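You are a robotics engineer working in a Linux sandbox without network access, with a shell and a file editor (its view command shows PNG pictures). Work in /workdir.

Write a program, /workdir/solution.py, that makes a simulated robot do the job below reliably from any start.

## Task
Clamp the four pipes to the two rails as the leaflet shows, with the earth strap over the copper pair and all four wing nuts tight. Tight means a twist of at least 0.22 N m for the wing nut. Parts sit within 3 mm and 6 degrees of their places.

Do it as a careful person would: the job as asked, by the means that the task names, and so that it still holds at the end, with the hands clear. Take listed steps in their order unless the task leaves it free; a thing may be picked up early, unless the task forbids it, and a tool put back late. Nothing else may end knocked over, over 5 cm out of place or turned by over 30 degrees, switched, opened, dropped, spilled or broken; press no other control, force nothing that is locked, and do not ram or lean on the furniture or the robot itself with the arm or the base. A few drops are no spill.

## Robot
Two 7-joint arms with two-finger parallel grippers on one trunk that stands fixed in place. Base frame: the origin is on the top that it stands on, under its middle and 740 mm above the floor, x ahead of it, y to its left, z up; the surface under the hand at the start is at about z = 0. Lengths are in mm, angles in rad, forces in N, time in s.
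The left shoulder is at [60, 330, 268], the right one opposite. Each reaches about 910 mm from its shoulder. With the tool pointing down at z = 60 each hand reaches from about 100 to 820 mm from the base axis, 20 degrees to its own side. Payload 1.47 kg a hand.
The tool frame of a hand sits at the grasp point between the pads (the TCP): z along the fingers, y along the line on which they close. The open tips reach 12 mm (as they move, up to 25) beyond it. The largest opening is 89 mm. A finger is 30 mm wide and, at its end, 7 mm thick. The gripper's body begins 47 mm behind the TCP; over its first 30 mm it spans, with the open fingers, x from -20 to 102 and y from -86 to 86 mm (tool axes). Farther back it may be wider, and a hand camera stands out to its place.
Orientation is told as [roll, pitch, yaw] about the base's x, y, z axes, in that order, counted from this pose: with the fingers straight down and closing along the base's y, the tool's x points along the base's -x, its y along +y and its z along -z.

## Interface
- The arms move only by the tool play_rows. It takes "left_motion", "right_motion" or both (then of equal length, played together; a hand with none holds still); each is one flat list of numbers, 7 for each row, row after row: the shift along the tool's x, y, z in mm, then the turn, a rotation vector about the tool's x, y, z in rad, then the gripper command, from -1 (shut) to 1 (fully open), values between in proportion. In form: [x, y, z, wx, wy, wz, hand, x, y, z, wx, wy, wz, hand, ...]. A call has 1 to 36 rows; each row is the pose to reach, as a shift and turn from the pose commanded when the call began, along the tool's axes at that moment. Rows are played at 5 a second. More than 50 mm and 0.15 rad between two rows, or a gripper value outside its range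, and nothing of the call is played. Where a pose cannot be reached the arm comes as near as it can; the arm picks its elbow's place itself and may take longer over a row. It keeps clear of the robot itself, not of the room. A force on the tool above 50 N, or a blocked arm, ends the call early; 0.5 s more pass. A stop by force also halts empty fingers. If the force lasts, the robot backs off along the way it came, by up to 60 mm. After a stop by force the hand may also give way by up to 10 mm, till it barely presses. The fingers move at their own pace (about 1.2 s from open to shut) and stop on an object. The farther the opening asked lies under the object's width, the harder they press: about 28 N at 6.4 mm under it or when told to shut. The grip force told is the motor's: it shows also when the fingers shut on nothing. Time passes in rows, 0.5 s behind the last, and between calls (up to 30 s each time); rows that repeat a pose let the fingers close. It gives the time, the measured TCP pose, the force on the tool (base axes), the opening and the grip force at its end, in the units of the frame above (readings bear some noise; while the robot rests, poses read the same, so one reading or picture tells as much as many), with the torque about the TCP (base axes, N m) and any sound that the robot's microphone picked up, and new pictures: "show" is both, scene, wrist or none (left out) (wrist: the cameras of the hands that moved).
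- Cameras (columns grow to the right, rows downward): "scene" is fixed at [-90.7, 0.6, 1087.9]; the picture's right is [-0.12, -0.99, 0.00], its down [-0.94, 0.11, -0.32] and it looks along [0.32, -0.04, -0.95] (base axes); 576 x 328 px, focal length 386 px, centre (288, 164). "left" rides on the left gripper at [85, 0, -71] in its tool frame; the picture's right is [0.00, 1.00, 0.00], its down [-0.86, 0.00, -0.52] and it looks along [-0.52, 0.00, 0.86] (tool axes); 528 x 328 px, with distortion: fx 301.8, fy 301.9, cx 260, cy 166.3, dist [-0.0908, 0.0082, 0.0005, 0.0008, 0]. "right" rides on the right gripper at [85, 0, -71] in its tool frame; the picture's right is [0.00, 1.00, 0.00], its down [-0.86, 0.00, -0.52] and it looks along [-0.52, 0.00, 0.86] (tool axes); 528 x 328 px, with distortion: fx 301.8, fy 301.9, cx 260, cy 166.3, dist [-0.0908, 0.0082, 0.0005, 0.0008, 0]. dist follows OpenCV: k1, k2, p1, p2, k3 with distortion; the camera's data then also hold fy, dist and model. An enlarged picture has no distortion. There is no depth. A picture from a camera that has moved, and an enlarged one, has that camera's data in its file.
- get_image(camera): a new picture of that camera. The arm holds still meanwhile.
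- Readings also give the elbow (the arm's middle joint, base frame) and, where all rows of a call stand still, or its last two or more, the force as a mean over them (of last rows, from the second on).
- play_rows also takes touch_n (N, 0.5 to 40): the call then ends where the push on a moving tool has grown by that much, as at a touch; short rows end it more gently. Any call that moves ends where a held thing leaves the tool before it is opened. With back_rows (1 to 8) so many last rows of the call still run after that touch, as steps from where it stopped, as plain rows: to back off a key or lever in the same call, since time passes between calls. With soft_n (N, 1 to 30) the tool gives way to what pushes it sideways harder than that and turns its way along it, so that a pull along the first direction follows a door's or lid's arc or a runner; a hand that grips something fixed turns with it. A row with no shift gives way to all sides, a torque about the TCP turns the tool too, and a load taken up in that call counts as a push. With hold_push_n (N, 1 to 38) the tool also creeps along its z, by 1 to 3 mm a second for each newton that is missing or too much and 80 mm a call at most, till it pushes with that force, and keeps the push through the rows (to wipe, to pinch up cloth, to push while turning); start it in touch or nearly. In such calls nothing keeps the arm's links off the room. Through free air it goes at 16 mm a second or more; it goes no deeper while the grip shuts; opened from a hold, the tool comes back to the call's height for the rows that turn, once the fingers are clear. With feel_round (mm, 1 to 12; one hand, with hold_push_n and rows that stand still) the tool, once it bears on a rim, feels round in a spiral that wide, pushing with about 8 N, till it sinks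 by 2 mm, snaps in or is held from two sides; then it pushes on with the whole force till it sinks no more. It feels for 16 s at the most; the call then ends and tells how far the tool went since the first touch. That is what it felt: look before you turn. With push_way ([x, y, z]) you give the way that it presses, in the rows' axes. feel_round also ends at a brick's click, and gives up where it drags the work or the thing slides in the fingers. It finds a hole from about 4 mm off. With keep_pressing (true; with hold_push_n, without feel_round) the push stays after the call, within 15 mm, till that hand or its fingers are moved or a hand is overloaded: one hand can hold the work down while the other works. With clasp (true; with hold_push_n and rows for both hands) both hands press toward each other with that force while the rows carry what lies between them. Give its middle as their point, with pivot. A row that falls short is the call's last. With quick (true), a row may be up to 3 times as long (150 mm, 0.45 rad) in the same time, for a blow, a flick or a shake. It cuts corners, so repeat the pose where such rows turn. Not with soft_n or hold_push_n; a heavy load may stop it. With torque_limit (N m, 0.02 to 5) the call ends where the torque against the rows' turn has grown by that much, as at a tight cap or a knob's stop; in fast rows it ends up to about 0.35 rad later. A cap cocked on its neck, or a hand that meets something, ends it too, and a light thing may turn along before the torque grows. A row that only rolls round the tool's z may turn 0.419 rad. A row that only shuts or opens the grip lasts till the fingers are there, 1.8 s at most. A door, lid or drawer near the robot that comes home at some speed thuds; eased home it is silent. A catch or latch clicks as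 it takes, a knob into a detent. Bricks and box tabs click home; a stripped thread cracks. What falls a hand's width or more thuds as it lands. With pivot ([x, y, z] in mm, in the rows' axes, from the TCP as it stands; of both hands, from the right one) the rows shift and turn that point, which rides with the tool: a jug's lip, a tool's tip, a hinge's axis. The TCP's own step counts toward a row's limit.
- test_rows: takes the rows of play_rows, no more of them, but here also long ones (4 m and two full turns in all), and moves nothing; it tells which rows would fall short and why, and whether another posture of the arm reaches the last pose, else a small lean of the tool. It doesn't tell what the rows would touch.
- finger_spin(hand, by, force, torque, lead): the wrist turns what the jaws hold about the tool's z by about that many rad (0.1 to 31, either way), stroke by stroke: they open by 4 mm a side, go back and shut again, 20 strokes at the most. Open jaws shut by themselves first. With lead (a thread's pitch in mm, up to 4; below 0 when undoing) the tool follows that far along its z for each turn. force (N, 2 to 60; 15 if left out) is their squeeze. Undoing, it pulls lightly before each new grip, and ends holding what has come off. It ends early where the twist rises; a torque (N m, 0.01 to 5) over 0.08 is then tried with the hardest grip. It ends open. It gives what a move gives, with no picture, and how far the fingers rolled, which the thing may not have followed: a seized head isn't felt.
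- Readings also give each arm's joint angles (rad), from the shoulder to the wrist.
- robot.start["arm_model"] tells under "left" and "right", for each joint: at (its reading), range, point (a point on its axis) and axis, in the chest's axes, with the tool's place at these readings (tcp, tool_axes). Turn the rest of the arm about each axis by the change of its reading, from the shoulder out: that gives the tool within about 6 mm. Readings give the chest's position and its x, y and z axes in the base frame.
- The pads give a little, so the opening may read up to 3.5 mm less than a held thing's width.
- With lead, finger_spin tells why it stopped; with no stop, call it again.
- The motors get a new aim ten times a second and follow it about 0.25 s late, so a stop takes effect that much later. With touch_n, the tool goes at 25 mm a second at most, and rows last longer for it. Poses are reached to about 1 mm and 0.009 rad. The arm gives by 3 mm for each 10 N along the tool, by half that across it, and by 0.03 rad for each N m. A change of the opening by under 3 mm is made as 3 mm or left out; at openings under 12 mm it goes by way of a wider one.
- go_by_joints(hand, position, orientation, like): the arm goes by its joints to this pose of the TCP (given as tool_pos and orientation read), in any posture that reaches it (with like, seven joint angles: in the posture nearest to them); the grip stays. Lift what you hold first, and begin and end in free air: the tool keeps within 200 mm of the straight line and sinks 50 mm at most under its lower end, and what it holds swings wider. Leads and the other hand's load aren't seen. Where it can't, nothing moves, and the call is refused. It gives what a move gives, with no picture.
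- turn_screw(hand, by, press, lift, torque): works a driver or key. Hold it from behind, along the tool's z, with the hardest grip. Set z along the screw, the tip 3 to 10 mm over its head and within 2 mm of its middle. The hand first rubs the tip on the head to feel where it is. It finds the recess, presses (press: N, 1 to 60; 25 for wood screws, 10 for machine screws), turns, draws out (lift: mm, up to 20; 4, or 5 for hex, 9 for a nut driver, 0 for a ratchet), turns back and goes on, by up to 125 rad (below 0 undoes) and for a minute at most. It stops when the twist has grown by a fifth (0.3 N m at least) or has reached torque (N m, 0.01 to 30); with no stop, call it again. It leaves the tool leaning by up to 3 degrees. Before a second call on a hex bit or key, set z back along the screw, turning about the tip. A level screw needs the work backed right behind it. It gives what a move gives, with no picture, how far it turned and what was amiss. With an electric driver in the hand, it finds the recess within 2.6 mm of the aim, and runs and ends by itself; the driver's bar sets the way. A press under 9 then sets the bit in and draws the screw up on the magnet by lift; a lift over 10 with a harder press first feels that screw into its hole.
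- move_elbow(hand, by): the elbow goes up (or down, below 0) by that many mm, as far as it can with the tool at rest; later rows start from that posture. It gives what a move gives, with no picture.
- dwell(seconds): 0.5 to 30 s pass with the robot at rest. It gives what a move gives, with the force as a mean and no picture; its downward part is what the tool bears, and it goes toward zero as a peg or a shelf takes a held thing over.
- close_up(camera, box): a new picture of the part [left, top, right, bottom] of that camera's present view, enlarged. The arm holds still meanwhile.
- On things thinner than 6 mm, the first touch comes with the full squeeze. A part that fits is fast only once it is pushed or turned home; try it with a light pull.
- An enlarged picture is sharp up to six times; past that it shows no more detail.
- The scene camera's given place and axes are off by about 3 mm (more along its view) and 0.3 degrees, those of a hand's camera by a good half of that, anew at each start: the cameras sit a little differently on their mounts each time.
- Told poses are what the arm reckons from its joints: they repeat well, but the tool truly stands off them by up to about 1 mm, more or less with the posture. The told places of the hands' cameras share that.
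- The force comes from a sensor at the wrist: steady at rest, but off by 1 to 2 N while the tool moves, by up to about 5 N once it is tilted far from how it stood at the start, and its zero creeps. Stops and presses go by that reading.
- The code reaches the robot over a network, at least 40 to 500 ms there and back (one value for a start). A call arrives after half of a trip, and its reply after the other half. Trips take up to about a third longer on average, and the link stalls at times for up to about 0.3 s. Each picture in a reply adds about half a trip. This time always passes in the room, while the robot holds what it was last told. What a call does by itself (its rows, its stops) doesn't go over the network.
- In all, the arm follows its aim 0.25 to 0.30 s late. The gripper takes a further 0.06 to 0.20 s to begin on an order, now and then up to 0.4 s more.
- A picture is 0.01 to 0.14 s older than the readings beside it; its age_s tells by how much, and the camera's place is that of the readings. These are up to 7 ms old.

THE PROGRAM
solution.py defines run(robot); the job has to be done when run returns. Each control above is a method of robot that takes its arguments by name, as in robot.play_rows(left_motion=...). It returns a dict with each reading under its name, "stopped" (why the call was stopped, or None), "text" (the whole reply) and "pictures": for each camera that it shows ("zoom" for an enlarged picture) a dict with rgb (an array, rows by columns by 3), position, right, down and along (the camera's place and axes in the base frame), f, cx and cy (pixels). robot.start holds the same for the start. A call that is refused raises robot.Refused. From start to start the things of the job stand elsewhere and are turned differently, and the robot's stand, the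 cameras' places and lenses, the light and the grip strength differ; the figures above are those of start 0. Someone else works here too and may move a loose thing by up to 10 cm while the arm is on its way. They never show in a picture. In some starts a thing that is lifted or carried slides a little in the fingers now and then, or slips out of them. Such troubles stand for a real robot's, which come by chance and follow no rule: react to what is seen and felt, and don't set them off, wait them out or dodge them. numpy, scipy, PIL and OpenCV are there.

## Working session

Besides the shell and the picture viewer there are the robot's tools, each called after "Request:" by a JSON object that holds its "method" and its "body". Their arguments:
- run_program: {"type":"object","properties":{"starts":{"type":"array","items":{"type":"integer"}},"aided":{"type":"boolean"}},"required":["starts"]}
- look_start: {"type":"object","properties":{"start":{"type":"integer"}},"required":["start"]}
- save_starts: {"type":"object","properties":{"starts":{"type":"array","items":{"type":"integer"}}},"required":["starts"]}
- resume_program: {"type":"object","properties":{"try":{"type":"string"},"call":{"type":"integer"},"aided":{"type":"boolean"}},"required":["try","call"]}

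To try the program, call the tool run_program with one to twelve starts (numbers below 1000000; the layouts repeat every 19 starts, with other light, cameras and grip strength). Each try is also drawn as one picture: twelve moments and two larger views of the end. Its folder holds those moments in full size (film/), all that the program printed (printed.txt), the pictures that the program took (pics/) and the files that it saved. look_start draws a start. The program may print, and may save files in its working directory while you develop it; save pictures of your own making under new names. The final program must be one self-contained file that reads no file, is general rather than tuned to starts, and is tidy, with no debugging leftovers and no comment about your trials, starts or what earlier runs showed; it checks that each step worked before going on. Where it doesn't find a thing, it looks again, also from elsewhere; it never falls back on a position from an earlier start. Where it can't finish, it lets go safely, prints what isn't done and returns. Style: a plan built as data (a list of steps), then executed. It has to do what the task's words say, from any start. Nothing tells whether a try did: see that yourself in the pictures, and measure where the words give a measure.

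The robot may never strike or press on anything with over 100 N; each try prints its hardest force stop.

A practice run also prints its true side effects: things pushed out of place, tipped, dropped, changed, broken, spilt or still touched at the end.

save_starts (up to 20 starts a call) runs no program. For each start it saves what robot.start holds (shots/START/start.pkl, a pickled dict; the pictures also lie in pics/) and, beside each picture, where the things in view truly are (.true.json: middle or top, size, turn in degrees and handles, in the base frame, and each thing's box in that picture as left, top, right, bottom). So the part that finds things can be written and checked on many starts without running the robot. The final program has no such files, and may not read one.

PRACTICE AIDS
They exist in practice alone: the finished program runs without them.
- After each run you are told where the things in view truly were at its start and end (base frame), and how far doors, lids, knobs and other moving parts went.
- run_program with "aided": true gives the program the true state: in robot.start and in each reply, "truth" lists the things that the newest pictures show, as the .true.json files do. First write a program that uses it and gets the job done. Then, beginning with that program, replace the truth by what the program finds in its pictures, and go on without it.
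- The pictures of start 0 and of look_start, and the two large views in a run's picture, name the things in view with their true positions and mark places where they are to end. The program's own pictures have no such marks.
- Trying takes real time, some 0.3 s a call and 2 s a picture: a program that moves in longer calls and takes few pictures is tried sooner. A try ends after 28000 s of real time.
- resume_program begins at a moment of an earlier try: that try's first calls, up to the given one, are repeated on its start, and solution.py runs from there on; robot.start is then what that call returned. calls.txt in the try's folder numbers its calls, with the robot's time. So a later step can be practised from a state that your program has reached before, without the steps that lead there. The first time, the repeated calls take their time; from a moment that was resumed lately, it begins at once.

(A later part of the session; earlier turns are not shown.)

```bash
cd /workdir && cat src/h_grasp.py src/j_plan.py dev/log.py dev/probe.py tmp/mk.sh
```

```text
# ---------------------------------------------------------------------------------------------
# Choosing grasps and places to put things down
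# ---------------------------------------------------------------------------------------------


@dataclass(eq=False)
class Grip:
    """A way to pinch a part, in the part's axes.

    The finger tips go as far as bite below its top; at least overlap of the pads must bear on it.
    """
    across: tuple
    width: float
    bite: float
    overlap: float
    spare: float = 16
    slides: tuple = (0,)
    centre: tuple = None
    cost: float = 0.0

    @property
    def opening(self):
        return min(FULL_OPENING, self.width + self.spare)


def block_grips(kind, bite):
    length, width, height = kind.shape.high - kind.shape.low
    grips = [Grip((0, 1, 0), width, bite, 7, slides=(0, 16, -16)), Grip((0, 0, 1), height, 14, 7)]
    return grips + [Grip((1, 0, 0), length, bite, 7, cost=2.5)] * int(length < 80)


def pipe_grips(radius):
    return [Grip((0, 1, 0), 2 * radius, radius + 6, 5, spare=9, slides=(0, 20, -20))]


WING_FLATS = Grip((0, 1, 0), 4, 9.5, 7, spare=20)
WING_TIPS = Grip((1, 0, 0), 39, 17, 2.5, spare=9, slides=(0, 7, -7), centre=(0, 0, 19.5))
GRIPS = {
    SMALL_SADDLE: block_grips(SMALL_SADDLE, 14), LARGE_SADDLE: block_grips(LARGE_SADDLE, 16),
    SMALL_TOP: block_grips(SMALL_TOP, 9.5), LARGE_TOP: block_grips(LARGE_TOP, 10),
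    HOT_PIPE: pipe_grips(11), COLD_PIPE: pipe_grips(11), WASTE_PIPE: pipe_grips(16),
    STRAP: [Grip((0, 1, 0), 22, 13, 7, slides=(0, 10, -10)), Grip((0, 0, 1), 10, 13, 7, centre=(0, 0, 15))],
    NUT: [WING_FLATS, WING_TIPS, Grip((0, 0, 1), 21, 17, 2, spare=10, slides=(0, 5, -5), cost=1),
          *(Grip((side * 0.66, 0, -0.75), 31.7, 17, 2, 9, (0, 7, -7), (-side * 3.3, 0, 11.2), 1.5) for side in (1, -1))]}
PITCHES, ROLLS = (0, 10, -10, 20, -20, 30, -30, 45, -45), (0, 10, -10, 20, -20)
LOOK_RAY = np.array([-np.sin(np.radians(25)), 0, np.cos(np.radians(25))])


@dataclass(eq=False)
class Grasp:
    """The tool's pose at a part, and the part's pose in the tool once the fingers have shut."""
    grip: Grip
    tool: np.ndarray
    held: np.ndarray
    cost: float
    arm: Arm = None
    direct: bool = False


@dataclass(eq=False)
class Load:
    """What a hand holds, with its pose in the tool."""
    kind: Kind
    place: np.ndarray
    grip: Grip


def look_pose(tool, shape, place):
    """A tool pose, turned like the given one, from which the camera has the whole part in view."""
    seen = CAMERA[:3, 3] + max(190, 2.7 * shape.radius) * LOOK_RAY
    return pose(moved(place, shape.middle) - tool[:3, :3] @ seen, tool[:3, :3])


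def overlaps(tools, part, grip):
    """How far the pads reach over the part, on the side where it is least."""
    points = part.kind.shape.points
    centre = part.kind.shape.middle if grip.centre is None else grip.centre
    depths = []
    for side in (1, -1):
        touched = points[side * (points - centre) @ grip.across > grip.width / 2 - 1.2]
        local = moved(np.linalg.inv(tools) @ part.place, touched)
        depths.append(np.where(np.abs(local[..., 0]) < 14.5, tip_length(grip.width) - local[..., 2], -9).max(1))
    return np.minimum(*depths)


def grasps(space, part):
    """The grasps at which the hand has room, whichever arm takes them."""
    top, found = moved(part.place, part.kind.shape.corners)[:, 2].max(), []
    for grip in GRIPS[part.kind]:
        across = part.place[:3, :3] @ grip.across
        if abs(across[2]) > 0.45:
            continue
        x, y, _ = moved(part.place, part.kind.shape.middle if grip.centre is None else grip.centre)
        pivot = shift(x, y, top - grip.bite / 2) @ turn('z', np.degrees(np.arctan2(across[1], across[0])) + 90)
        choices = list(product((0, 180), grip.slides, PITCHES, ROLLS))
        deep = shift(z=grip.bite / 2 - tip_length(grip.width))
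        square, tools = (np.array([
            pivot @ turn('z', flip) @ shift(slide) @ turn('x', roll * leaning) @ downward((0, 0, 0), 0, pitch) @ deep
            for flip, slide, pitch, roll in choices]) for leaning in (0, 1))
        costs = grip.cost + np.abs(choices) @ (0, 1 / 14, 1 / 12, 1 / 5)
        best = np.full(len(choices), np.inf)
        lifts = np.zeros(len(choices))
        for margin, tightness in ((4, 0), (2, 0.7), (0, 3)):
            lift = np.maximum(0, 0.8 - space.headroom(tools, finger_points(grip.opening, grip.width), margin))
            lifted = np.array([raised(tool, height) for tool, height in zip(tools, lift)])
            overlap = overlaps(lifted, part, grip)
            cost = np.where(overlap >= grip.overlap, costs + tightness + 3 * grip.overlap / overlap.clip(1), np.inf)
            lifts, best = np.where(cost < best, lift, lifts), np.minimum(cost, best)
        found += [Grasp(grip, raised(tools[i], lifts[i]), inverse(raised(square[i], lifts[i])) @ part.place, best[i])
                  for i in np.flatnonzero(np.isfinite(best))]
    return found


def strain(arm, joints):
    """A cost for postures that are far folded or stretched, or near the end of the wrist's roll."""
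    tools = arm.chain.forward(joints)[0]
    radii = np.linalg.norm(moved(tools, [(0, 0, -WRIST_LENGTH)])[:, 0, :2] - arm.chain.shoulder[:2], axis=1)
    return np.interp(radii, (120, 190, 260, 560, 700), (6, 1.5, 0, 0, 2)) + np.interp(abs(joints[:, 6]), (1.6, 3), (0, 1))


def within_reach(arm, space, part, options):
    """Those of the grasps that this arm can look at and come to, with the arm's strain in their cost."""
    kept = []
    for grip in {option.grip for option in options}:
        some = [option for option in options if option.grip is grip]
        tools = np.array([option.tool for option in some])
        looks = np.array([look_pose(tool, part.kind.shape, part.place) for tool in tools])
        joints, able = space.reach(arm, tools, grip.opening, 0, 0.5)
        for back in (12, 30, 55):
            able &= space.fits_hand(tools @ shift(z=-back), grip.opening, 0, 0.5)
        able[able] = space.reach(arm, looks[able], grip.opening, 6, 8)[1]
        costs = strain(arm, joints)
        kept += [replace(some[i], arm=arm, cost=some[i].cost + costs[i]) for i in np.flatnonzero(able)]
    return kept


def righting(kind, place):
    """Turns in which a part may be put down, each with a cost for how far from upright that leaves it.

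    A nut may be let go tipped: it falls onto its base by itself.
    """
    as_it_is = pose(axes=place[:3, :3])
    if kind is NUT:
        return [*((turn('x', side * tip), max(0, tip - 30) / 5) for tip in (0, 24, 28, 32, 36, 40) for side in (1, -1)),
                (as_it_is, 8)]
    on_end = [(turn('y', side * 90), 8) for side in (1, -1) if abs(place[2, 0]) < 0.7 and len(kind.rests) > 3]
    return [(np.eye(4), 0), *on_end, (as_it_is, 16)]


def set_down_pose(load, rest):
    """The tool's pose when the load touches z = 0 in this turn, with its middle over the origin."""
    place = rest @ shift(*-load.kind.shape.middle)
    return raised(place, -moved(place, load.kind.shape.corners)[:, 2].min()) @ inverse(load.place)


def fits_on_table(tool, grip):
    return (lean(tool) < 73 and moved(tool, body_points(grip.opening))[:, 2].min() > 3
            and moved(tool, finger_points(grip.opening, grip.width))[:, 2].min() > -0.5)


def ways_down(load, place):
    """Tool poses that put a load, which was taken in this pose, on the table at the origin; with their costs."""
    ways = [(cost, set_down_pose(load, rest)) for rest, cost in righting(load.kind, place)]
    return [(cost + max(0, lean(tool) - 45) / 30, tool) for cost, tool in ways if fits_on_table(tool, load.grip)]


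def set_down_poses(arm, space, tool, user):
    """That tool pose at free spots which the user arm reaches well, the best first."""
    load = arm.load
    spots = lattice((160, 560), span(720, arm.chain.shoulder[1]), (0, 0), 40)
    spots = spots[(space.ground(spots, load.kind.shape.radius + 36) == 0) & (np.abs(spots[:, 1]) < 1000)]
    costs = np.array([np.interp(user.radius(spot), (150, 300, 520, 700), (9, 0, 0, 4))
                      + np.interp(arm.radius(spot), (150, 300, 520, 700), (5, 0, 0, 2))
                      + np.linalg.norm(spot - arm.aim[:3, 3]) / 400 for spot in spots])
    best = np.argsort(costs)[:30]
    tools = np.array([shift(*spots[i]) @ turn('z', yaw) @ tool for i in best for yaw in range(0, 360, 30)])
    joints, able = space.reach(arm, [raised(tool, 6) for tool in tools], load.grip.opening, 12, 3)
    costs = np.repeat(costs[best], 12) + strain(arm, joints) + 0.15 * np.abs(joints - arm.joints).sum(1)
    return [tools[i] for i in np.argsort(costs) if able[i]]
# ---------------------------------------------------------------------------------------------
# The plan
# ---------------------------------------------------------------------------------------------

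ATTEMPTS = 10


@dataclass
class Step:
    """A part to mount, with its seat and the tips of its studs in the plate's axes."""
    name: str
    kind: Kind
    mount: callable
    seat: np.ndarray
    studs: tuple = ()
    yaws: tuple = (0, 180)
    lean: float = 22

    @property
    def entry(self):
        """How far over its seat the part meets the studs."""
        return self.studs[0][2] - self.seat[2, 3]


def make_plan():
    """The steps in the leaflet's order."""
    saddles, pipes, tops, straps, nuts = [], [], [], [], []
    for saddle, top, (y, tip), offset, pair in ((SMALL_SADDLE, SMALL_TOP, SMALL_STUD, 21, (HOT_PIPE, COLD_PIPE)),
                                                (LARGE_SADDLE, LARGE_TOP, LARGE_STUD, 26, (WASTE_PIPE, WASTE_PIPE))):
        axis = RAIL_TOP - KEY_DEPTH + saddle.shape.high[2] + 0.7
        face = axis + 0.7 + top.shape.high[2]
        studs = [(x, y, tip) for x in RAILS]
        for pipe, side, where in zip(pair, (1, -1), ('left', 'right')):
            pipes.append(Step(f'{pipe.name} in the {where} grooves', pipe, lay_in, shift(0, y + side * offset, axis)))
        if saddle is SMALL_SADDLE:
            straps.append(Step('earth strap over the copper pair', STRAP, slip_on, shift(0, y, face), studs))
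            face += STRAP_THICKNESS
        for x, stud, rail in zip(RAILS, studs, ('near', 'far')):
            across = shift(x, y) @ turn('z', 90)
            saddles.append(Step(f'{saddle.name} on the {rail} rail', saddle, slip_on,
                                raised(across, RAIL_TOP - KEY_DEPTH), [stud]))
            tops.append(Step(f'{top.name} on the {rail} rail', top, slip_on, raised(across, axis + 0.7), [stud]))
            nuts.append(Step(f'wing nut on the {rail} {top.name}', NUT, screw_on, shift(x, y, face), [stud],
                             yaws=range(0, 360, 15), lean=4))
    return saddles + pipes + tops + straps + nuts


def user_of(place, step):
    """The arm that is best placed for the step's seat."""
    return min(place.plates, key=lambda arm: abs(arm.radius(moved(place.plates[arm], step.seat[:3, 3])) - 450))


def free_hands(place, step):
    """Put down whatever a hand still holds."""
    for arm in place.arms:
        if arm.load:
            place.lift_clear(arm)
            place.set_down(arm, user_of(place, step))


def carry_out(place, step):
    """Do one step; after trouble look again and try anew."""
    missing = None
    for _ in range(ATTEMPTS):
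        try:
            free_hands(place, step)
            if missing is not None:
                near, missing = missing, None
                place.search(step.kind, near)
            part = place.choose(step)
            grasp = place.approach(step, part)
            place.pick(part, grasp)
            if grasp.direct:
                return step.mount(place, grasp.arm, step)
            place.set_down(grasp.arm, user_of(place, step))
        except Trouble as trouble:
            print(f'{step.name}: {trouble}')
            missing = trouble.near if isinstance(trouble, Missing) else None
    raise Trouble(f'gave up after {ATTEMPTS} attempts')


def run(robot):
    plan = make_plan()
    place = Workplace(robot, [step.kind for step in plan])
    try:
        place.survey()
        while plan:
            carry_out(place, plan[0])
            print('done:', plan.pop(0).name)
    except Trouble as trouble:
        print(f'stopped: {trouble}')
        print('not done:', '; '.join(step.name for step in plan))
    for arm in place.arms:
        place.park(arm)


# ---- development instrumentation ----
import pickle, time as _time
np.set_printoptions(precision=1, suppress=True, linewidth=220)
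_S = dict(clock=0, n=0, truth=[], last=None)
_print = print
_LOG = open('log.txt', 'w', buffering=1)
def L(*a): _print(f"[{_S['clock']:.0f}|{_S['n']}]", *a, file=_LOG)
def print(*a): L('PRINT', *a); (_print(*a) if not str(a[0]).startswith('done') else None)
def P(T): return f"{T[:3,3]} b{heading(T):.0f} l{lean(T):.0f}"
def six(v): return np.r_[v[:3], np.degrees(v[3:])]
class Spy:
    def __init__(s, r): s.r = r; s.start = r.start; s.Refused = r.Refused
    def __getattr__(s, n):
        def f(**k):
            _S['n'] += 1
            try: d = getattr(s.r, n)(**k)
            except s.Refused as e:
                L('   REFUSED', n, str(e)[:150]); raise
            _S['clock'] = d.get('clock', _S['clock']); _S['last'] = d
            if d.get('truth'):
                t = d['truth']; _S['truth'] = t.get('things', t) if isinstance(t, dict) else t
            ex = [l for l in d['text'].split('\n') if l and not l.startswith(('left_', 'right_', 'clock', 'chest'))]
            if n == 'test_rows':
                if 'every row is' not in d['text']: L('   test', ' '.join(ex)[:300])
            elif n != 'close_up':
                side = k.get('hand') or ('left' if 'left_motion' in k else 'right')
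                o = {a: b for a, b in k.items() if a in ('touch_n', 'hold_push_n', 'torque_limit')}
                ex = [e[:90] for e in ex if 'joints allow' not in e]
                if o or ex or VERBOSE: L('   ', n[:4], side[0], o or '', np.array(d[side+'_tool_pos']), 'F', np.array(d[side+'_ft_force']), 'Tz', d[side+'_torque'][2], 'w', d[side+'_opening'], 'q7', d[side+'_joint angles'][6], ex or '')
            return d
        return f
VERBOSE = False
_pics = []
def _wrap(owner, name, before=None, after=None):
    g = owner[name] if isinstance(owner, dict) else getattr(owner, name)
    static = not isinstance(owner, dict) and isinstance(owner.__dict__[name], staticmethod)
    def f(*a, **k):
        b = before(*a, **k) if before else None
        r = g(*a, **k)
        if after: after(r, b, *a, **k)
        return r
    if isinstance(owner, dict): owner[name] = f
    else: setattr(owner, name, staticmethod(f) if static else f)
def _true(kind, p):
    c = [t for t in _S['truth'] if t['name'].split()[0] == kind.name.split()[0] and t['name'].split()[-1] == kind.name.split()[-1]]
    if not c: return ''
    t = min(c, key=lambda t: np.linalg.norm(p-t['centre'])); return f"true {p-t['centre']} y{t['yaw']} t{t['tilt']}"
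def _shot(r, b, arm, *a, **k):
    _S['pic'] = r; _pics.append(dict(n=_S['n'], side=arm.side, pic=_S['last']['pictures']['zoom'], opening=arm.opening, mount=arm.mount, load=arm.load and (arm.load.kind.name, arm.load.place)))
def _draw(tag, shape, place, others=()):
    p = _S['pic']; im = p.rgb.copy()
    for u, v in p.pixels(outline(p, shape, place, others)[0]): cv2.circle(im, (int(u*8), int(v*8)), 6, (255, 0, 255), -1, cv2.LINE_AA, 3)
    _pics[-1].update(tag=tag, place=place); cv2.imwrite(f"v{_S['n']:04d}_{tag}.jpg", im[:, :, ::-1])
_wrap(Arm, 'photo', after=_shot)
_wrap(Workplace, 'calibrate', after=lambda r, b, s, arm: L('cal', arm.side, six(between(np.eye(4), arm.mount)), P(s.plates[arm]) if arm in s.plates else None))
_wrap(Workplace, 'survey', after=lambda r, b, s: L('survey', '; '.join(f"{p.kind.name} {p.middle[:2].round()} {p.quality:.2f}" for p in sorted(s.room.loose, key=lambda p: (p.kind.name, -p.quality)))))
def _ins(r, b, s, arm, part): L('inspect', part.kind.name, part.middle, 'moved', part.middle-b, f'q{part.quality:.2f} up{part.place[2,2]:.2f}', _true(part.kind, part.middle)); _draw('insp', part.kind.shape, part.place)
_wrap(Workplace, 'inspect', lambda s, arm, part: part.middle, _ins)
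_wrap(Workplace, 'pick', lambda s, part, g: L('PICK', part.kind.name, g.arm.side, 'w', g.grip.width, P(g.tool), f'cost {g.cost:.1f}', 'direct' if g.direct else 'relay'))
def _ml(r, b, arm): L('  load', six(between(b, arm.load.place)), f'borne {r:.2f} w{arm.opening}', _true(arm.load.kind, moved(arm.tool@arm.load.place, arm.load.kind.shape.middle))); _draw('load', arm.load.kind.shape, _S['pic'].tool@arm.load.place)
_wrap(Workplace, 'measure_load', lambda arm: arm.load.place, _ml)
_wrap(Workplace, 'search', lambda s, kind, near: L('SEARCH', kind.name, near), lambda r, b, s, kind, near: L('found', [(p.middle.round().tolist(), round(p.quality, 2), round(float(p.place[2,2]), 1)) for p in s.room.loose if p.kind is kind]))
_wrap(Workplace, 'set_down', after=lambda r, b, s, arm, *a: L('SET DOWN', s.room.loose[-1].middle))
_wrap(Workplace, 'send', after=lambda r, b, s, arm, goal: r or L('  NO WAY', arm.side, P(goal)))
def _fit(r, b, pictures, shape, place, *a, **k):
    _S['fit'] = r
STUD_END = Shape([mark(circle(3.15, 0, 0, 0)), block((0, 1), span(1), (-30, -29), OTHER, False)], 1)
def _st(r, b, picture, tip): L('  stud', r[0]-tip, f'{r[1]:.2f}'); _draw('stud', STUD_END, shift(*r[0]))
_wrap(globals(), 'find_stud_end', after=_st)
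_wrap(globals(), 'fit', after=_fit)
def _cf(r, b, place, arm, step, seat):
    p = place.room.mounted[-1]; L('  confirm', six(between(seat, p.place)), f"{_S['fit'][1]:.2f}", _true(p.kind, moved(seat, p.kind.shape.middle))); _draw('conf', p.kind.shape, p.place)
_wrap(globals(), 'confirm', lambda place, arm, step, seat: L(f'  seated {over_seat(arm, seat):.1f}', arm.force), _cf)
_wrap(globals(), 'line_up', after=lambda r, b, arm, seat, h: L('  lineup', six(between(arm.tool, arm.aim)), f'over {over_seat(arm, seat):.1f}'))
_run = run
def run(robot):
    try: _run(Spy(robot))
    finally:
        L('END cpu', _time.process_time()); _print('end', _S['clock'], _S['n'])
        if KEEP: pickle.dump(_pics, open('pics.pkl', 'wb'))
KEEP = True

def slip_on(place, arm, step):
    seat = sight_studs(place, arm, step, hover(place, arm, step, step.entry + 40))
    place.measure_load(arm)
    ok=[]
    for ax in (0,1):
        res=[]
        for d in np.arange(-2.4,2.41,.4):
            g=np.zeros(2);g[ax]=d
            tool = line_up(arm, shift(*g) @ seat, step.entry + 4)
            arm.go(raised(tool, step.entry-12), 4, touch_n=4)
            h=over_seat(arm, seat)-step.entry;act=((arm.tool@arm.load.place)[:2,3]-seat[:2,3])
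            res.append(f"{act[ax]:.1f}:{'ok' if h<-9 else f'X{h:.0f}'}({arm.force[ax]:.0f})")
            if h<-9: ok.append(g)
            arm.go(raised(tool, step.entry + 18))
        print('PROBE',step.name,arm.side,f'b{heading(arm.aim):.0f}','xy'[ax],' '.join(res))
    tool = line_up(arm, shift(*np.mean(ok,0)*2) @ seat, step.entry + 4)
    arm.go(raised(tool, -3), 4, touch_n=4)
    press_home(arm, seat, tool)
    return confirm(place, arm, step, seat)
_mp=make_plan
def make_plan(): return _mp()[:3]
#!/bin/bash
cd /workdir; for f in src/[a-z]_*.py; do python3 -c "import sys;print(open('$f').read().rstrip()+'\n\n')"; done | python3 -c "import sys;print(sys.stdin.read().rstrip())" > solution.py
for f in "$@"; do cat dev/$f.py >> solution.py; done
python3 -c "compile(open('solution.py').read(),'s','exec')"; wc -l solution.py
```

```bash
cd /workdir && cat src/i_job.py
```

```text
# ---------------------------------------------------------------------------------------------
# Looking, fetching and putting down
# ---------------------------------------------------------------------------------------------

RELAY_COST = 4


class Workplace:
    """Both arms and what they know of the room."""

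    def __init__(self, robot, kinds):
        self.arms = [Arm(robot, side) for side in ('left', 'right')]
        self.room = Room([arm.chain.shoulder for arm in self.arms])
        self.kinds, self.plates, self.refused = kinds, {}, []

    def wanted(self, kind):
        return self.kinds.count(kind) - sum(part.kind is kind for part in self.room.mounted)

    def send(self, arm, goal):
        (posture,), (able,) = arm.chain.postures(goal)
        return able and travel(arm, self.room.space(), goal, posture)

    def park(self, arm):
        if distance(arm.aim, arm.parking) > 20:
            self.send(arm, arm.parking)

    def make_way(self, arm):
        for other in self.arms:
            if other is not arm:
                self.park(other)

    def move(self, arm, goal):
        """Take an arm to a pose in free air, with the other one out of the way; tells whether it got there."""
        self.make_way(arm)
        return self.send(arm, goal)

    def view(self, arm, target, reach, bearing=None, pitch=25):
        """Bring the camera to where it sees the target, as near to that bearing and pitch as it can get."""
        space, choices = self.room.space(), np.array(list(product(range(0, 360, 20), (30, 15, 0, -15))))
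        tools = np.array([viewpoint(target, turned, reach, tipped, above=8) for turned, tipped in choices])
        joints, able = space.reach(arm, tools, round(arm.opening), 16, 30)
        able &= space.in_sight((tools @ CAMERA)[:, :3, 3], target)
        costs = np.abs(choices[:, 1] - pitch) / 15 + strain(arm, joints) + (
            0.5 * np.abs(joints - arm.joints).sum(1) if bearing is None
            else np.abs((choices[:, 0] - bearing + 180) % 360 - 180) / 15)
        return any(self.move(arm, tools[i]) for i in [i for i in np.argsort(costs) if able[i]][:6])

    def sweep(self, depth):
        """Pictures of the whole table, taken along a line at this depth."""
        pictures = []
        for arm in self.arms[::-1]:
            shoulder = arm.chain.shoulder[1]
            for y in shoulder + np.sign(shoulder) * np.arange(-230, 571, 200):
                outward = 90 * np.sign(y - shoulder)
                if any(self.move(arm, viewpoint((depth, y, 0), b, 450, 21, 10)) for b in (outward, -outward)):
                    pictures += [arm.photo(box) for box in ((0, 0, 330, 215), (198, 0, 528, 215))]
        return pictures

    def survey(self):
        """Find the plate, the rack, the leaflet and the loose parts."""
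        for arm in self.arms:
            if arm.aim[2, 3] < 350:
                arm.go(raised(arm.aim, 350 - arm.aim[2, 3]))
        pictures = []
        for depth in (320, 400, 260):
            pictures += self.sweep(depth)
            table = TopView(pictures)
            (plate, _), (rack, _), (leaflet, _) = found = [
                find_fixture(pictures, shape, table.match(pattern, yaws)) for shape, pattern, yaws in (
                    (PLATE, PLATE_PATTERN, range(-90, 90, 5)), (RACK, RACK_PATTERN, range(-90, 90, 5)),
                    (LEAFLET_FRONT, LEAFLET_PATTERN, range(-45, 45, 3)))]
            if all(borne > least for (_, borne), least in zip(found, (0.55, 0.25, 0.35))):
                break
        else:
            raise Trouble("the plate, the rack and the leaflet didn't all show")
        self.room.fixtures += [(RACK, rack), (LEAFLET, leaflet), (PLATE, plate)]
        for picture in pictures:
            self.take_in(picture, set(self.kinds))
        self.room.clutter = TopView(pictures, self.room.things()).clutter(TALLEST)
        for arm in self.arms[::-1]:
            self.calibrate(arm)

    def calibrate(self, arm):
        """Measure the plate, and how the arm's camera sits, from four sides."""
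        plate, pictures = self.room.fixtures[-1][1], []
        middle = moved(plate, (0, 0, 30))
        if arm.radius(middle) > 760:
            return
        outward = np.degrees(np.arctan2(*(middle - arm.chain.shoulder)[1::-1]))
        for bearing, pitch, reach in ((-120, 10, 330), (-40, 25, 300), (40, 0, 330), (130, 15, 300)):
            if self.view(arm, middle, reach, outward + bearing, pitch):
                pictures.append(arm.photo((40, 0, 488, 278)))
        if len(pictures) < 3:
            return
        mount, plate, borne = calibrate(pictures, PLATE, plate)
        if borne > 0.6:
            plate = max((plate, plate @ turn('z', 180)),
                        key=lambda place: support([match_edges(picture, STUDS, place, 1) for picture in pictures]))
            arm.mount, self.plates[arm], self.room.fixtures[-1] = mount, plate, (PLATE, plate)

    def take_in(self, picture, kinds, every_rest=False):
        """Bring the list of loose parts up to date with a picture."""
        room = self.room
        settled = picture.shown(room.fixtures + [(part.kind.shape, part.place) for part in room.mounted])
        for seen in sorted(spot_parts(picture, kinds, settled, every_rest), key=lambda part: -part.quality):
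            rivals = [part for part in room.loose if np.linalg.norm(part.middle - seen.middle) < 18]
            if seen.quality > max([DOUBTFUL] + [part.quality for part in rivals]):
                room.loose = [part for part in room.loose if part not in rivals] + [seen]

    def search(self, kind, near):
        """Look for a part of this kind, first around where it may be and then all over the table."""
        def sure():
            return sum(part.kind is kind and part.quality > SURE for part in self.room.loose)
        before, plate = sure(), self.room.fixtures[-1][1]
        spots = sorted(lattice((90, 550), span(600, plate[1, 3]), (0, 0), 240), key=lambda s: np.linalg.norm(s - near))
        near = np.array([*near[:2], 0])
        for spot, bearing in [(near, None), (near, 0), (near, 120), (near, 240), *((spot, None) for spot in spots)]:
            spot = spot + (0, 0, min(40, self.room.space().ground(spot)))
            for arm in sorted(self.arms, key=lambda arm: abs(arm.radius(spot) - 350)):
                if self.view(arm, spot, 330, bearing):
                    picture = arm.photo((40, 0, 488, 278))
                    self.room.loose = [part for part in self.room.loose if not vanished(picture, part)]
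                    before = min(before, sure())
                    self.take_in(picture, {other for other in self.kinds if self.wanted(other)})
                    if sure() <= before:
                        self.take_in(picture, {kind}, every_rest=True)
                    break
            if sure() > before:
                return

    def inspect(self, arm, part):
        """Measure a loose part from close by."""
        kind, shape = part.kind, part.kind.shape
        picture = arm.photo_of(moved(part.place, shape.corners), 14)
        others = picture.shown(self.room.things(without=part))

        def refit(place, slack):
            place, borne = fit([picture], shape, place, slack, 4, others=others)
            return Sighting(kind, place, borne * likeness(picture, shape, place, others))
        seen = refit(part.place, (4, 4, 0.3, 0.5, 0.5, 4))
        if seen.quality < 0.8 or kind is NUT:
            spot = moved(part.place, shape.middle if kind.anchor is None else kind.anchor)
            floor = max(0, moved(part.place, shape.corners)[:, 2].min())
            rival = sight(picture, kind, (*spot[:2], floor * (floor > 2)), 10, range(len(kind.rests)), others)
            seen = max(seen, refit(rival.place, (2, 2, 0.5, 3, 3, 2)), key=lambda option: option.quality)
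        if seen.quality < SURE:
            self.room.loose.remove(part)
            raise Missing(f"the {kind.name} isn't where it was seen", part.middle)
        part.place, part.quality = seen.place, seen.quality

    def is_refused(self, arm, tool):
        return any(by is arm and distance(tool, other) < 12 and angle_between(tool, other) < 7
                   for by, other in self.refused)

    def seat_poses(self, arm, step, load):
        """Tool poses at which the arm can mount what it holds, with their costs, the best first."""
        if arm not in self.plates:
            return []
        space, seat, grip = self.room.space(), self.plates[arm] @ step.seat, load.grip
        tools = np.array([seat @ turn('z', yaw) @ inverse(load.place) for yaw in step.yaws])
        joints, able = space.reach(arm, tools, grip.width + RELEASE, 0, 0.5)
        able &= (lean(tools) < step.lean) & space.reach(arm, [raised(tool, 75) for tool in tools], grip.width, 6, 3)[1]
        costs = strain(arm, joints) + lean(tools) / 15
        if step.kind is NUT:
            costs += 2 * np.abs(joints[:, 6] - 2.3)
        return sorted(((costs[i], tools[i]) for i in np.flatnonzero(able) if not self.is_refused(arm, tools[i])),
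                      key=lambda option: option[0])

    def best_grasp(self, step, part):
        """The cheapest way on with this part: straight to its seat, or by way of a free spot."""
        space = self.room.space(without=part)
        options = grasps(space, part)
        options = [option for arm in self.arms if arm.radius(part.middle) < 850
                   for option in within_reach(arm, space, part, options)]
        for option in options:
            option.cost += 1.5 * (not self.is_looking(option, part))
        best = None
        for option in sorted(options, key=lambda option: option.cost):
            if best and option.cost >= best.cost:
                break
            if self.is_refused(option.arm, option.tool):
                continue
            load = Load(part.kind, option.held, option.grip)
            ways = [(RELAY_COST + cost, False) for cost, _ in ways_down(load, option.tool @ option.held)[:1]]
            if lean(step.seat @ inverse(option.held)) < step.lean:
                ways += [(cost / 2, True) for cost, _ in self.seat_poses(option.arm, step, load)[:1]]
            for cost, direct in ways:
                if not best or option.cost + cost < best.cost:
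                    best = replace(option, cost=option.cost + cost, direct=direct)
        return best

    @staticmethod
    def is_looking(grasp, part):
        look = look_pose(grasp.tool, part.kind.shape, part.place)
        return distance(grasp.arm.aim, look) < 30 and angle_between(grasp.arm.aim, look) < 25

    def choose(self, step):
        """The part of the step's kind that is easiest to take."""
        for searched in (False, True):
            parts = sorted((part for part in self.room.loose if part.kind is step.kind), key=lambda part: -part.quality)
            plans = [(self.best_grasp(step, part), part) for part in parts[:self.wanted(step.kind)]]
            plans = [(grasp.cost + 30 * (part.quality < SURE), part) for grasp, part in plans if grasp]
            if plans:
                return min(plans, key=lambda plan: plan[0])[1]
            if not searched:
                self.search(step.kind, self.room.fixtures[-1][1][:3, 3])
        raise Trouble(f'no {step.kind.name} is to be had')

    def approach(self, step, part):
        """Bring a hand to where it sees the part and can go on to grasp it."""
        measured = False
        for _ in range(40):
            grasp = self.best_grasp(step, part)
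            if grasp is None:
                break
            arm = grasp.arm
            self.make_way(arm)
            if measured and self.is_looking(grasp, part):
                if arm.can(arm.line(grasp.tool)):
                    return grasp
            elif arm.could(grasp.tool) and self.move(arm, look_pose(grasp.tool, part.kind.shape, part.place)):
                self.inspect(arm, part)
                measured = True
                continue
            self.refused.append((arm, grasp.tool))
        raise Trouble(f'no hand gets at the {part.kind.name}')

    def pick(self, part, grasp):
        arm, grip, tool = grasp.arm, grasp.grip, grasp.tool
        above = tool @ shift(z=-grip.bite - 30)
        arm.set_grip(grip.opening)
        arm.go(tool @ shift(z=-grip.bite - 18))
        on_floor = overlaps(tool[None], part, grip)[0] < 7 and part.kind is NUT
        arm.go(raised(tool, -4 * on_floor), 5, touch_n=2 if on_floor else 4)
        if arm.tool[2, 3] > tool[2, 3] + 3:
            arm.go(above)
            raise Trouble(f'the fingers met something on the way to the {part.kind.name}')
        if on_floor:
            arm.go(raised(arm.aim, 1.2))
        arm.set_grip(0)
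        if not -3.6 < arm.opening - grip.width < 2.5 or arm.opening < 2:
            width = arm.opening
            arm.set_grip(grip.opening)
            arm.go(above)
            raise Trouble(f'the fingers shut on {width:.0f} mm instead of {grip.width:.0f} mm')
        self.room.loose.remove(part)
        arm.load = Load(part.kind, shift(*-between(tool, arm.tool)[:3] * (1, 0, 1)) @ grasp.held, grip)
        arm.go(above, 15)
        self.lift_clear(arm)
        self.measure_load(arm)

    def lift_clear(self, arm):
        """Raise the hand until it and its load are free of the things below."""
        tools = np.array([raised(arm.aim, height) for height in range(0, 100, 10)])
        first = np.argmax(self.room.space().fits_hand(tools, round(arm.opening), 6, 10, arm.load))
        if first:
            arm.go(tools[first], 15)

    @staticmethod
    def measure_load(arm):
        """See how the load lies in the fingers, in which it may have slid or turned."""
        load, shape = arm.load, arm.load.kind.shape
        picture = arm.photo_of(moved(arm.tool @ load.place, shape.corners), 8)

        def refit(slide):
            place, borne = fit([picture], shape, picture.tool @ slide @ load.place, (2, 0.3, 1, 0.3, 2, 0.3), 2.5,
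                               picture.tool[:3, :3])
            return inverse(picture.tool) @ place, borne
        held, borne = refit(np.eye(4))
        if borne < 0.75:
            pads = shift(z=tip_length(load.grip.width) - 5)
            rival, better = max((refit(shift(x, 0, z) @ pads @ turn('y', tilt) @ inverse(pads))
                                 for x, z, tilt in product((-4, 0, 4), (0, 4), (-16, -8, 0, 8, 16))), key=lambda r: r[1])
            if better > borne + 0.1:
                held, borne = rival, better
        if borne > 0.45:
            load.place = held
        return borne

    @staticmethod
    def let_go(arm, spare):
        """Open the fingers and draw the hand off; gives the part as it was left."""
        load, arm.load = arm.load, None
        part = Sighting(load.kind, arm.tool @ load.place, SURE + 0.1)
        arm.set_grip(min(FULL_OPENING, arm.opening + spare))
        arm.go(raised(arm.aim, 50), 25)
        return part

    def set_down(self, arm, user):
        """Put the load on a free spot of the table, for the user arm to take it from there."""
        load = arm.load
        ways = [tool for _, tool in ways_down(load, arm.aim @ load.place)]
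        ways.append(set_down_pose(load, downward((0, 0, 0), 0) @ pose(axes=load.place[:3, :3])))
        for tool in (tool for way in ways for tool in set_down_poses(arm, self.room.space(), way, user)[:4]):
            if not (self.move(arm, raised(tool, 45)) and arm.can(arm.line(tool))):
                continue
            arm.go(raised(tool, 35))
            arm.go(raised(tool, -8), 3, touch_n=3)
            if arm.tool[2, 3] < tool[2, 3] + 8:
                part = self.let_go(arm, 16)
                part.place = settled(part.kind, part.place)
                self.room.loose.append(part)
                return
            arm.go(raised(tool, 60))
        raise Trouble(f'there is no room to put the {arm.load.kind.name} down')


# ---------------------------------------------------------------------------------------------
# Mounting
# ---------------------------------------------------------------------------------------------

RELEASE, THREAD_PITCH, TIGHT = 7, 1.25, 0.45
GROPES = [(0, 0), (0, 0), *((r * np.cos(a), r * np.sin(a)) for r in (1.6, 3) for a in np.arange(6) * np.pi / 3)]


def hover(place, arm, step, height):
    """Bring the load to this height over its seat; gives the seat, turned as the load is."""
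    for _, tool in place.seat_poses(arm, step, arm.load)[:4]:
        if arm.could(tool) and place.move(arm, raised(tool, height)) and arm.can(arm.line(tool)):
            return tool @ arm.load.place
        place.refused.append((arm, tool))
    raise Trouble(f"the {arm.side} hand doesn't get to the seat")


def sight_studs(place, arm, step, seat):
    """The seat, moved to where the camera sees the studs from both sides of the load."""
    tips, tool = moved(place.plates[arm], step.studs), seat @ inverse(arm.load.place)
    above = raised(tool, step.entry + 25)
    shifts = []
    for tip, side in zip(tips[[0, -1]], (1, -1)):
        eye = (above @ CAMERA)[:3, 3]
        ray = tool[:3, :3] @ (-0.17, 0.22 * side, 1)
        view = shift(*(tip - ray * (tip[2] - eye[2]) / ray[2] - eye)) @ above
        if place.room.space().fits_hand(view, arm.load.grip.width, 6, 6, arm.load) and arm.can(arm.line(view)):
            arm.go(view)
            found, shown = find_stud_end(arm.photo_of(tip[None], 12), tip)
            if shown > 0.45:
                shifts.append(found - tip)
    return shift(*np.mean(shifts, 0)) @ seat if shifts else seat


def line_up(arm, seat, height):
    """Come down to this height over the seat; gives the tool's goal, corrected by how far the arm is off."""
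    tool = seat @ inverse(arm.load.place)
    arm.play(arm.line(raised(tool, height + 14)) + [raised(tool, height + h) for h in (7, 2, 0, 0)])
    return tool @ nudge(np.clip(between(arm.tool, arm.aim), -1.5, 1.5))


def over_seat(arm, seat):
    return (arm.tool @ arm.load.place)[2, 3] - seat[2, 3]


def press_home(arm, seat, tool):
    """Go down until the load sits, giving way to what holds it up from the side."""
    for push in (5, 7, 9, 12):
        if over_seat(arm, seat) < 1.5:
            return
        tool = shift(*np.clip(arm.force / 8, -1, 1) * (1, 1, 0)) @ tool
        arm.play(arm.line(raised(tool, -3), 4), touch_n=push)
    if over_seat(arm, seat) > 2.5:
        raise Trouble(f'the {arm.load.kind.name} stays {over_seat(arm, seat):.0f} mm over its seat')


def slip_on(place, arm, step):
    """Slip a saddle, a top or the strap over its studs."""
    seat = sight_studs(place, arm, step, hover(place, arm, step, step.entry + 40))
    for grope in GROPES:
        place.measure_load(arm)
        tool = line_up(arm, shift(*grope) @ seat, step.entry + 4)
        arm.go(raised(tool, -3), 4, touch_n=4)
        if over_seat(arm, seat) < step.entry - 8:
            press_home(arm, seat, tool)
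            return confirm(place, arm, step, seat)
        arm.go(raised(tool, step.entry + 18))
    raise Trouble(f"the {step.kind.name} doesn't go over its stud")


def lay_in(place, arm, step):
    """Lay a pipe in the grooves of its saddles."""
    seat = hover(place, arm, step, 75)
    place.measure_load(arm)
    tool = line_up(arm, seat, 38)
    arm.go(raised(tool, -3), 4, touch_n=4)
    press_home(arm, seat, tool)
    confirm(place, arm, step, seat)


def confirm(place, arm, step, seat):
    """Let go, and see whether the part sits."""
    shape, part = step.kind.shape, place.let_go(arm, RELEASE)
    place.room.loose.append(part)
    look = look_pose(arm.aim, shape, seat)
    if arm.can(arm.line(look)):
        arm.go(look)
    picture = arm.photo_of(moved(seat, shape.corners), 8)
    part.place, borne = fit([picture], shape, part.place, (2, 2, 1, 0.5, 0.5, 2), 3,
                            others=picture.shown(place.room.things(without=part)))
    error = between(seat, part.place)
    if borne < 0.45 or np.linalg.norm(error[:3]) > 2.7 or np.degrees(np.linalg.norm(error[4:])) > 4.5:
        raise Trouble(f"the {step.kind.name} doesn't sit right")
    place.room.loose.remove(part)
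    place.room.mounted.append(part)


def spun(tool, axis, angle, count, sinking=True):
    """Poses that turn the tool clockwise about an upright axis and follow the thread."""
    return [shift(*axis[:2], -THREAD_PITCH * a / 360 * sinking) @ turn('z', -a) @ shift(*-axis[:2]) @ tool
            for a in np.linspace(0, angle, count + 1)[1:]]


def start_thread(place, arm, step, seat):
    """Set the nut on its stud and turn it until the thread holds against a pull."""
    for grope in GROPES:
        tool = line_up(arm, shift(*grope) @ seat, step.entry + 4)
        arm.go(raised(tool, step.entry - 7), 1.5, touch_n=3)
        arm.play(spun(arm.aim, (arm.aim @ arm.load.place)[:3, 3], 270, 34, sinking=False), hold_push_n=5)
        height = over_seat(arm, seat)
        if height < step.entry and arm.go(raised(arm.aim, 5), 0.7, touch_n=8) and arm.force[2] < -1:
            return
        arm.go(raised(arm.aim, 18))
        arm.play(spun(arm.aim, arm.aim[:3, 3], -270, 15, sinking=False))
        place.measure_load(arm)
    raise Trouble("the wing nut doesn't catch the thread")


def regrip(arm, angle):
    """Open, turn the hand by a multiple of half a turn, and take the wings again."""
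    back = spun(arm.aim, arm.aim[:3, 3], angle, int(abs(angle) / 22.5), sinking=False)
    path = [arm.aim, *back, back[-1], back[-1]]
    if arm.play(path, [46] * (len(path) - 1) + [0]) or not 2 < arm.opening < 7:
        raise Trouble("the fingers don't get hold of the wings")


def screw_on(place, arm, step):
    """Start a wing nut on its stud, and turn it down until it is tight."""
    seat = sight_studs(place, arm, step, hover(place, arm, step, step.entry + 40))
    place.measure_load(arm)
    start_thread(place, arm, step, seat)
    load, arm.load = arm.load, None
    arm.go(shift(*(arm.tool @ load.place)[:3, 3] * (1, 1, 0) - arm.tool[:3, 3] * (1, 1, 0)) @ raised(arm.aim, -1.5))
    for _ in range(30):
        if arm.joints[6] < 0.3:
            regrip(arm, -180)
        idle = arm.torque[2]
        path = spun(arm.aim, arm.aim[:3, 3], 180, 10)
        if arm.play(path + path[-1:] * 2, torque_limit=0.15):
            for _ in range(25):
                if arm.torque[2] - idle > TIGHT or arm.joints[6] < -2.9:
                    break
                arm.play(spun(arm.aim, arm.aim[:3, 3], 3, 1) * 2)
            if arm.torque[2] - idle > TIGHT:
                break
    else:
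        raise Trouble("the wing nut doesn't get tight")
    arm.load = load
    place.room.mounted.append(place.let_go(arm, 20))
```

```bash
cd /workdir && cat runs/027_start10/printed.txt | cut -c1-330; grep -v "lineup\|play " runs/027_start10/log.txt | cut -c1-260 | head -70
```

```text
PROBE small saddle on the near rail left b-90 x -1.5:ok(0) -1.7:ok(0) -1.3:ok(-0) -0.9:ok(-1) -1.0:ok(-0) -0.5:ok(-0) -0.1:ok(-0) 0.2:ok(-0) 0.5:ok(-2) 0.5:X2(-0) 1.3:X3(-0) 2.4:X3(-1) 2.6:X3(-0)
PROBE small saddle on the near rail left b-90 y -2.6:X3(0) -2.0:X3(0) -1.7:X3(0) -0.9:X2(0) -0.5:X2(0) -0.9:X2(0) 0.2:ok(0) 0.3:ok(0) 1.4:ok(0) 1.3:ok(0) 1.4:ok(-0) 1.4:ok(-3) 2.6:X3(-0)
small saddle on the near rail: the small saddle stays 6 mm over its seat
PROBE small saddle on the near rail left b-90 x -1.3:ok(2) -1.5:ok(0) -1.3:ok(-0) -1.2:ok(-1) -0.9:ok(-1) -0.5:ok(-1) -0.3:ok(-1) 0.5:ok(-1) 0.7:X3(-1) 1.7:X4(-1) 0.9:X3(-1) 2.5:X4(-1) 2.2:X4(-1)
PROBE small saddle on the near rail left b-90 y -2.1:X4(0) -2.0:X3(0) -1.9:X3(0) -0.7:ok(2) -0.8:ok(2) -0.1:ok(0) 0.4:ok(0) 0.6:ok(0) 1.1:ok(0) 1.4:ok(-0) 1.3:ok(-2) 2.0:X3(-1) 3.0:X3(0)
small saddle on the near rail: the small saddle stays 7 mm over its seat
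PROBE small saddle on the near rail left b-90 x -1.9:X-4(0) -2.0:X-4(0) -1.2:ok(0) -1.2:ok(-0) -1.1:ok(-1) -0.5:ok(-0) -0.3:ok(-0) 0.1:ok(-0) 0.2:ok(-0) 1.0:X-4(-1) 1.0:X-5(-2) 2.4:X-3(-0) 2.0:X-4(-0)
PROBE small saddle on the near rail left b-90 y -2.5:X-4(0) -2.8:X-4(0) -0.6:X-4(1) -2.0:X-4(0) -0.4:ok(0) -0.5:ok(0) -0.2:ok(0) 0.4:ok(0) 0.9:ok(0) 1.4:ok(0) 1.2:ok(0) 1.3:ok(-2) 2.1:X-4(-1)
PROBE small saddle on the far rail right b90 x -2.2:X-4(-1) -2.3:X-3(-1) -1.6:X-4(-0) -1.4:X-4(-1) -1.1:X-4(-1) -0.4:X-4(-1) 0.2:X-4(-0) 0.3:X-4(-1) 0.4:X-4(-0) 1.5:X-4(-1) 1.9:X-4(-1) 1.7:X-4(-0) 2.7:X-4(-1)
PROBE small saddle on the far rail right b90 y -2.4:ok(-1) -2.1:ok(-0) -2.3:ok(-1) -1.4:ok(-1) -0.8:ok(-1) -0.9:X-5(-1) -0.2:X-4(-2) 0.5:X-4(-1) 1.1:X-4(-1) 1.4:X-4(-1) 1.3:X-4(-1) 2.1:X-4(-1) 2.2:X-4(-1)
PROBE large saddle on the near rail right b-90 x -2.2:X-4(-2) -1.7:ok(1) -1.6:ok(-2) -0.8:ok(-2) -0.6:ok(-2) -0.6:ok(-2) 0.7:ok(-2) 0.7:X-5(-2) 0.8:X-5(-2) 1.7:X-4(-2) 2.4:X-4(-2) 2.3:X-4(-2) 2.5:X-4(-2)
PROBE large saddle on the near rail right b-90 y -2.3:X-4(-2) -1.0:ok(0) -1.2:ok(1) -1.0:ok(-2) -1.2:ok(-2) -0.1:ok(-2) 0.1:ok(-2) 0.5:ok(-2) 0.7:X-5(-2) 1.4:X-4(-3) 2.0:X-4(-2) 2.3:X-4(-3) 2.2:X-4(-2)
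end 751.3 623
[57|44] cal right [-0.1  0.2 -3.2  0.  -0.  -0. ] [340.4 -59.7  -0.8] b0 l180
[76|55] cal left [-0.3 -0.3  3.8 -0.  -0.  -0. ] [340.6 -60.   -0.3] b-0 l180
[76|55] survey large saddle [ 208. -378.] 0.93; large saddle [ 264. -513.] 0.90; small saddle [ 424. -291.] 0.90; small saddle [ 166. -157.] 0.89
[81|58] inspect small saddle [ 164.6 -157.5   11. ] moved [-1.8 -0.4  0.1] q0.99 up1.00 true [-0.4 -0.5 -0. ] y-90.0 t0
[81|59] PICK small saddle left w 30.0 [ 164.6 -157.5   32.8] b-90 l0 cost 1.5 direct
[90|65]   load [ 0.1  0.1 -0.5 -0.   0.1  0. ] borne 0.93 w30.0 true [-0.5  0.7 -0.5] y-90.0 t0
[90|67]    REFUSED go_by_joints it found no way there; nothing moved
[90|68]    REFUSED go_by_joints it found no way there; nothing moved
[90|69]    REFUSED go_by_joints it found no way there; nothing moved
[90|70]    REFUSED go_by_joints it found no way there; nothing moved
[90|71]    REFUSED go_by_joints it found no way there; nothing moved
[90|72]    REFUSED go_by_joints it found no way there; nothing moved
[96|79]   stud [-0.6 -0.5  0. ] 0.74
[98|82]   stud [-0.1 -0.6  0. ] 0.72
[98|83]   load [-0.   0.   0.   0.1 -0.  -0. ] borne 0.91 w30.0 true [-0.1 -0.2  0.2] y-90.0 t0
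[146|122] PRINT PROBE small saddle on the near rail left b-90 x -1.5:ok(0) -1.7:ok(0) -1.3:ok(-0) -0.9:ok(-1) -1.0:ok(-0) -0.5:ok(-0) -0.1:ok(-0) 0.2:ok(-0) 0.5:ok(-2) 0.5:X2(-0) 1.3:X3(-0) 2.4:X3(-1) 2.6:X3(-0)
[194|161] PRINT PROBE small saddle on the near rail left b-90 y -2.6:X3(0) -2.0:X3(0) -1.7:X3(0) -0.9:X2(0) -0.5:X2(0) -0.9:X2(0) 0.2:ok(0) 0.3:ok(0) 1.4:ok(0) 1.3:ok(0) 1.4:ok(-0) 1.4:ok(-3) 2.6:X3(-0)
[204|167] PRINT small saddle on the near rail: the small saddle stays 6 mm over its seat
[218|179] SET DOWN [160.3   9.3  11. ]
[220|182] inspect small saddle [160.5   9.2  11.1] moved [ 0.2 -0.2  0.1] q0.99 up1.00 true [0.5 0.2 0.1] y-120.0 t0
[220|183] PICK small saddle left w 30.0 [160.5   9.2  33. ] b-120 l0 cost 1.5 direct
[227|189]   load [-0.1  0.1 -0.6 -0.  -0.2 -0. ] borne 0.90 w30.0 true [ 0.7  0.2 -0.1] y-120.0 t0
[231|196]   stud [-0.8 -0.8  0. ] 0.74
[232|199]   stud [-0.4 -0.8  0. ] 0.67
[232|200]   load [ 0.   0.  -0.1  0.1  0.1 -0. ] borne 0.93 w30.0 true [-0.2  0.   0.2] y-90.0 t1
[280|239] PRINT PROBE small saddle on the near rail left b-90 x -1.3:ok(2) -1.5:ok(0) -1.3:ok(-0) -1.2:ok(-1) -0.9:ok(-1) -0.5:ok(-1) -0.3:ok(-1) 0.5:ok(-1) 0.7:X3(-1) 1.7:X4(-1) 0.9:X3(-1) 2.5:X4(-1) 2.2:X4(-1)
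[329|278] PRINT PROBE small saddle on the near rail left b-90 y -2.1:X4(0) -2.0:X3(0) -1.9:X3(0) -0.7:ok(2) -0.8:ok(2) -0.1:ok(0) 0.4:ok(0) 0.6:ok(0) 1.1:ok(0) 1.4:ok(-0) 1.3:ok(-2) 2.0:X3(-1) 3.0:X3(0)
[339|284] PRINT small saddle on the near rail: the small saddle stays 7 mm over its seat
[354|296] SET DOWN [159.9   9.8  11. ]
[356|299] inspect small saddle [160.4   9.7  11.1] moved [ 0.5 -0.1  0.1] q1.00 up1.00 true [ 0.4 -0.3  0.1] y-120.0 t0
[356|300] PICK small saddle left w 30.0 [160.4   9.7  32.9] b-120 l0 cost 1.5 direct
[363|306]   load [-0.3  0.1 -0.4 -0.1  0.  -0. ] borne 0.90 w30.0 true [ 0.4 -0.2 -0. ] y-120.0 t0
[368|313]   stud [-1.1 -0.5  0. ] 0.85
[369|316]   stud [-0.5 -1.   0. ] 0.64
[369|317]   load [-0.   0.  -0.   0.1  0.1  0. ] borne 0.89 w30.0 true [0.5 0.4 0.4] y-90.0 t0
[420|356] PRINT PROBE small saddle on the near rail left b-90 x -1.9:X-4(0) -2.0:X-4(0) -1.2:ok(0) -1.2:ok(-0) -1.1:ok(-1) -0.5:ok(-0) -0.3:ok(-0) 0.1:ok(-0) 0.2:ok(-0) 1.0:X-4(-1) 1.0:X-5(-2) 2.4:X-3(-0) 2.0:X-4(-0)
[472|395] PRINT PROBE small saddle on the near rail left b-90 y -2.5:X-4(0) -2.8:X-4(0) -0.6:X-4(1) -2.0:X-4(0) -0.4:ok(0) -0.5:ok(0) -0.2:ok(0) 0.4:ok(0) 0.9:ok(0) 1.4:ok(0) 1.2:ok(0) 1.3:ok(-2) 2.1:X-4(-1)
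[478|397]   seated -0.3 [-0.5  0.5  1.3]
[480|402]   confirm [ 0.6 -0.5 -0.5 -0.1 -0.5  0.3] 0.97 true [-0.1 -0.4 -0.3] y-90.0 t0
[480|402] PRINT done: small saddle on the near rail
[490|407] inspect small saddle [ 424.1 -290.3   10.5] moved [ 0.4  0.2 -0.4] q1.00 up1.00 true [ 0.1  0.7 -0.5] y22.0 t0
[490|408] PICK small saddle right w 30.0 [ 424.1 -290.3   32.3] b23 l0 cost 1.5 direct
[497|414]   load [-1.6 -0.2 -0.3  0.   0.7 -0. ] borne 0.90 w30.0 true [-0.8  0.1 -1.5] y22.0 t0
[503|422]   stud [ 0.  -0.2  0. ] 0.68
[504|425]   stud [-0.6  0.   0. ] 0.69
[504|426]   load [-0.3  0.1 -0.3  0.   0.1 -0. ] borne 1.00 w30.0 true [ 0.1 -0.4 -1.9] y90.0 t1
[554|465] PRINT PROBE small saddle on the far rail right b90 x -2.2:X-4(-1) -2.3:X-3(-1) -1.6:X-4(-0) -1.4:X-4(-1) -1.1:X-4(-1) -0.4:X-4(-1) 0.2:X-4(-0) 0.3:X-4(-1) 0.4:X-4(-0) 1.5:X-4(-1) 1.9:X-4(-1) 1.7:X-4(-0) 2.7:X-4(-1)
[604|504] PRINT PROBE small saddle on the far rail right b90 y -2.4:ok(-1) -2.1:ok(-0) -2.3:ok(-1) -1.4:ok(-1) -0.8:ok(-1) -0.9:X-5(-1) -0.2:X-4(-2) 0.5:X-4(-1) 1.1:X-4(-1) 1.4:X-4(-1) 1.3:X-4(-1) 2.1:X-4(-1) 2.2:X-4(-1)
[610|506]   seated -0.3 [-0.9  0.3  1. ]
[613|511]   confirm [-1.7  0.3 -0.6  0.   0.2 -0.2] 0.98 true [-0.   1.5 -0.8] y90.0 t0
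[613|511] PRINT done: small saddle on the far rail
[618|514]    test left hand would fall short: row 1 (row 1: the arm would meet the robot's body; short by 776.0 mm and 1.798 rad; no clear posture reaches the last pose from here; it does with the tool turned by [-0.262, -0.017, 0.035] rad about the base axes)
[618|515]    test left hand would fall short: row 1 (row 1: the arm would meet the robot's body; short by 776.0 mm and 0.384 rad; no clear posture reaches the last pose from here; it does with the tool turned by [-0.192, 0.175, 0.0] rad about the base axes)
[621|518] inspect large saddle [ 206.5 -379.    12.7] moved [-1.3 -0.9 -0.7] q0.80 up1.00 true [-0.5 -0.  -1.3] y-131.0 t0
[621|519] PICK large saddle right w 30.0 [ 210.2 -374.8   34. ] b49 l20 cost 4.7 direct
[629|525]   load [-1.  -0.2  0.7 -0.1  0.3  0.1] borne 0.90 w30.0 true [-0.3  0.1 -0.8] y-131.0 t0
[636|532]   stud [-0.6  0.2  0. ] 0.48
[637|535]   stud [-0.5  0.4  0. ] 0.52
[637|536]   load [-0.3 -0.1 -0.2 -0.1 -0.2  0. ] borne 0.83 w30.0 true [-0.4  1.7 -1.2] y90.0 t1
[688|575] PRINT PROBE large saddle on the near rail right b-90 x -2.2:X-4(-2) -1.7:ok(1) -1.6:ok(-2) -0.8:ok(-2) -0.6:ok(-2) -0.6:ok(-2) 0.7:ok(-2) 0.7:X-5(-2) 0.8:X-5(-2) 1.7:X-4(-2) 2.4:X-4(-2) 2.3:X-4(-2) 2.5:X-4(-2)
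[737|614] PRINT PROBE large saddle on the near rail right b-90 y -2.3:X-4(-2) -1.0:ok(0) -1.2:ok(1) -1.0:ok(-2) -1.2:ok(-2) -0.1:ok(-2) 0.1:ok(-2) 0.5:ok(-2) 0.7:X-5(-2) 1.4:X-4(-3) 2.0:X-4(-2) 2.3:X-4(-3) 2.2:X-4(-2)
[744|616]   seated 0.3 [-2.1 -2.1  1.1]
[747|621]   confirm [ 0.1 -0.5 -0.4 -0.   0.1 -0.3] 0.88 true [-0.1  1.5 -1.3] y90.0 t0
[747|621] PRINT done: large saddle on the near rail
[751|623] END cpu 14.320480849
```

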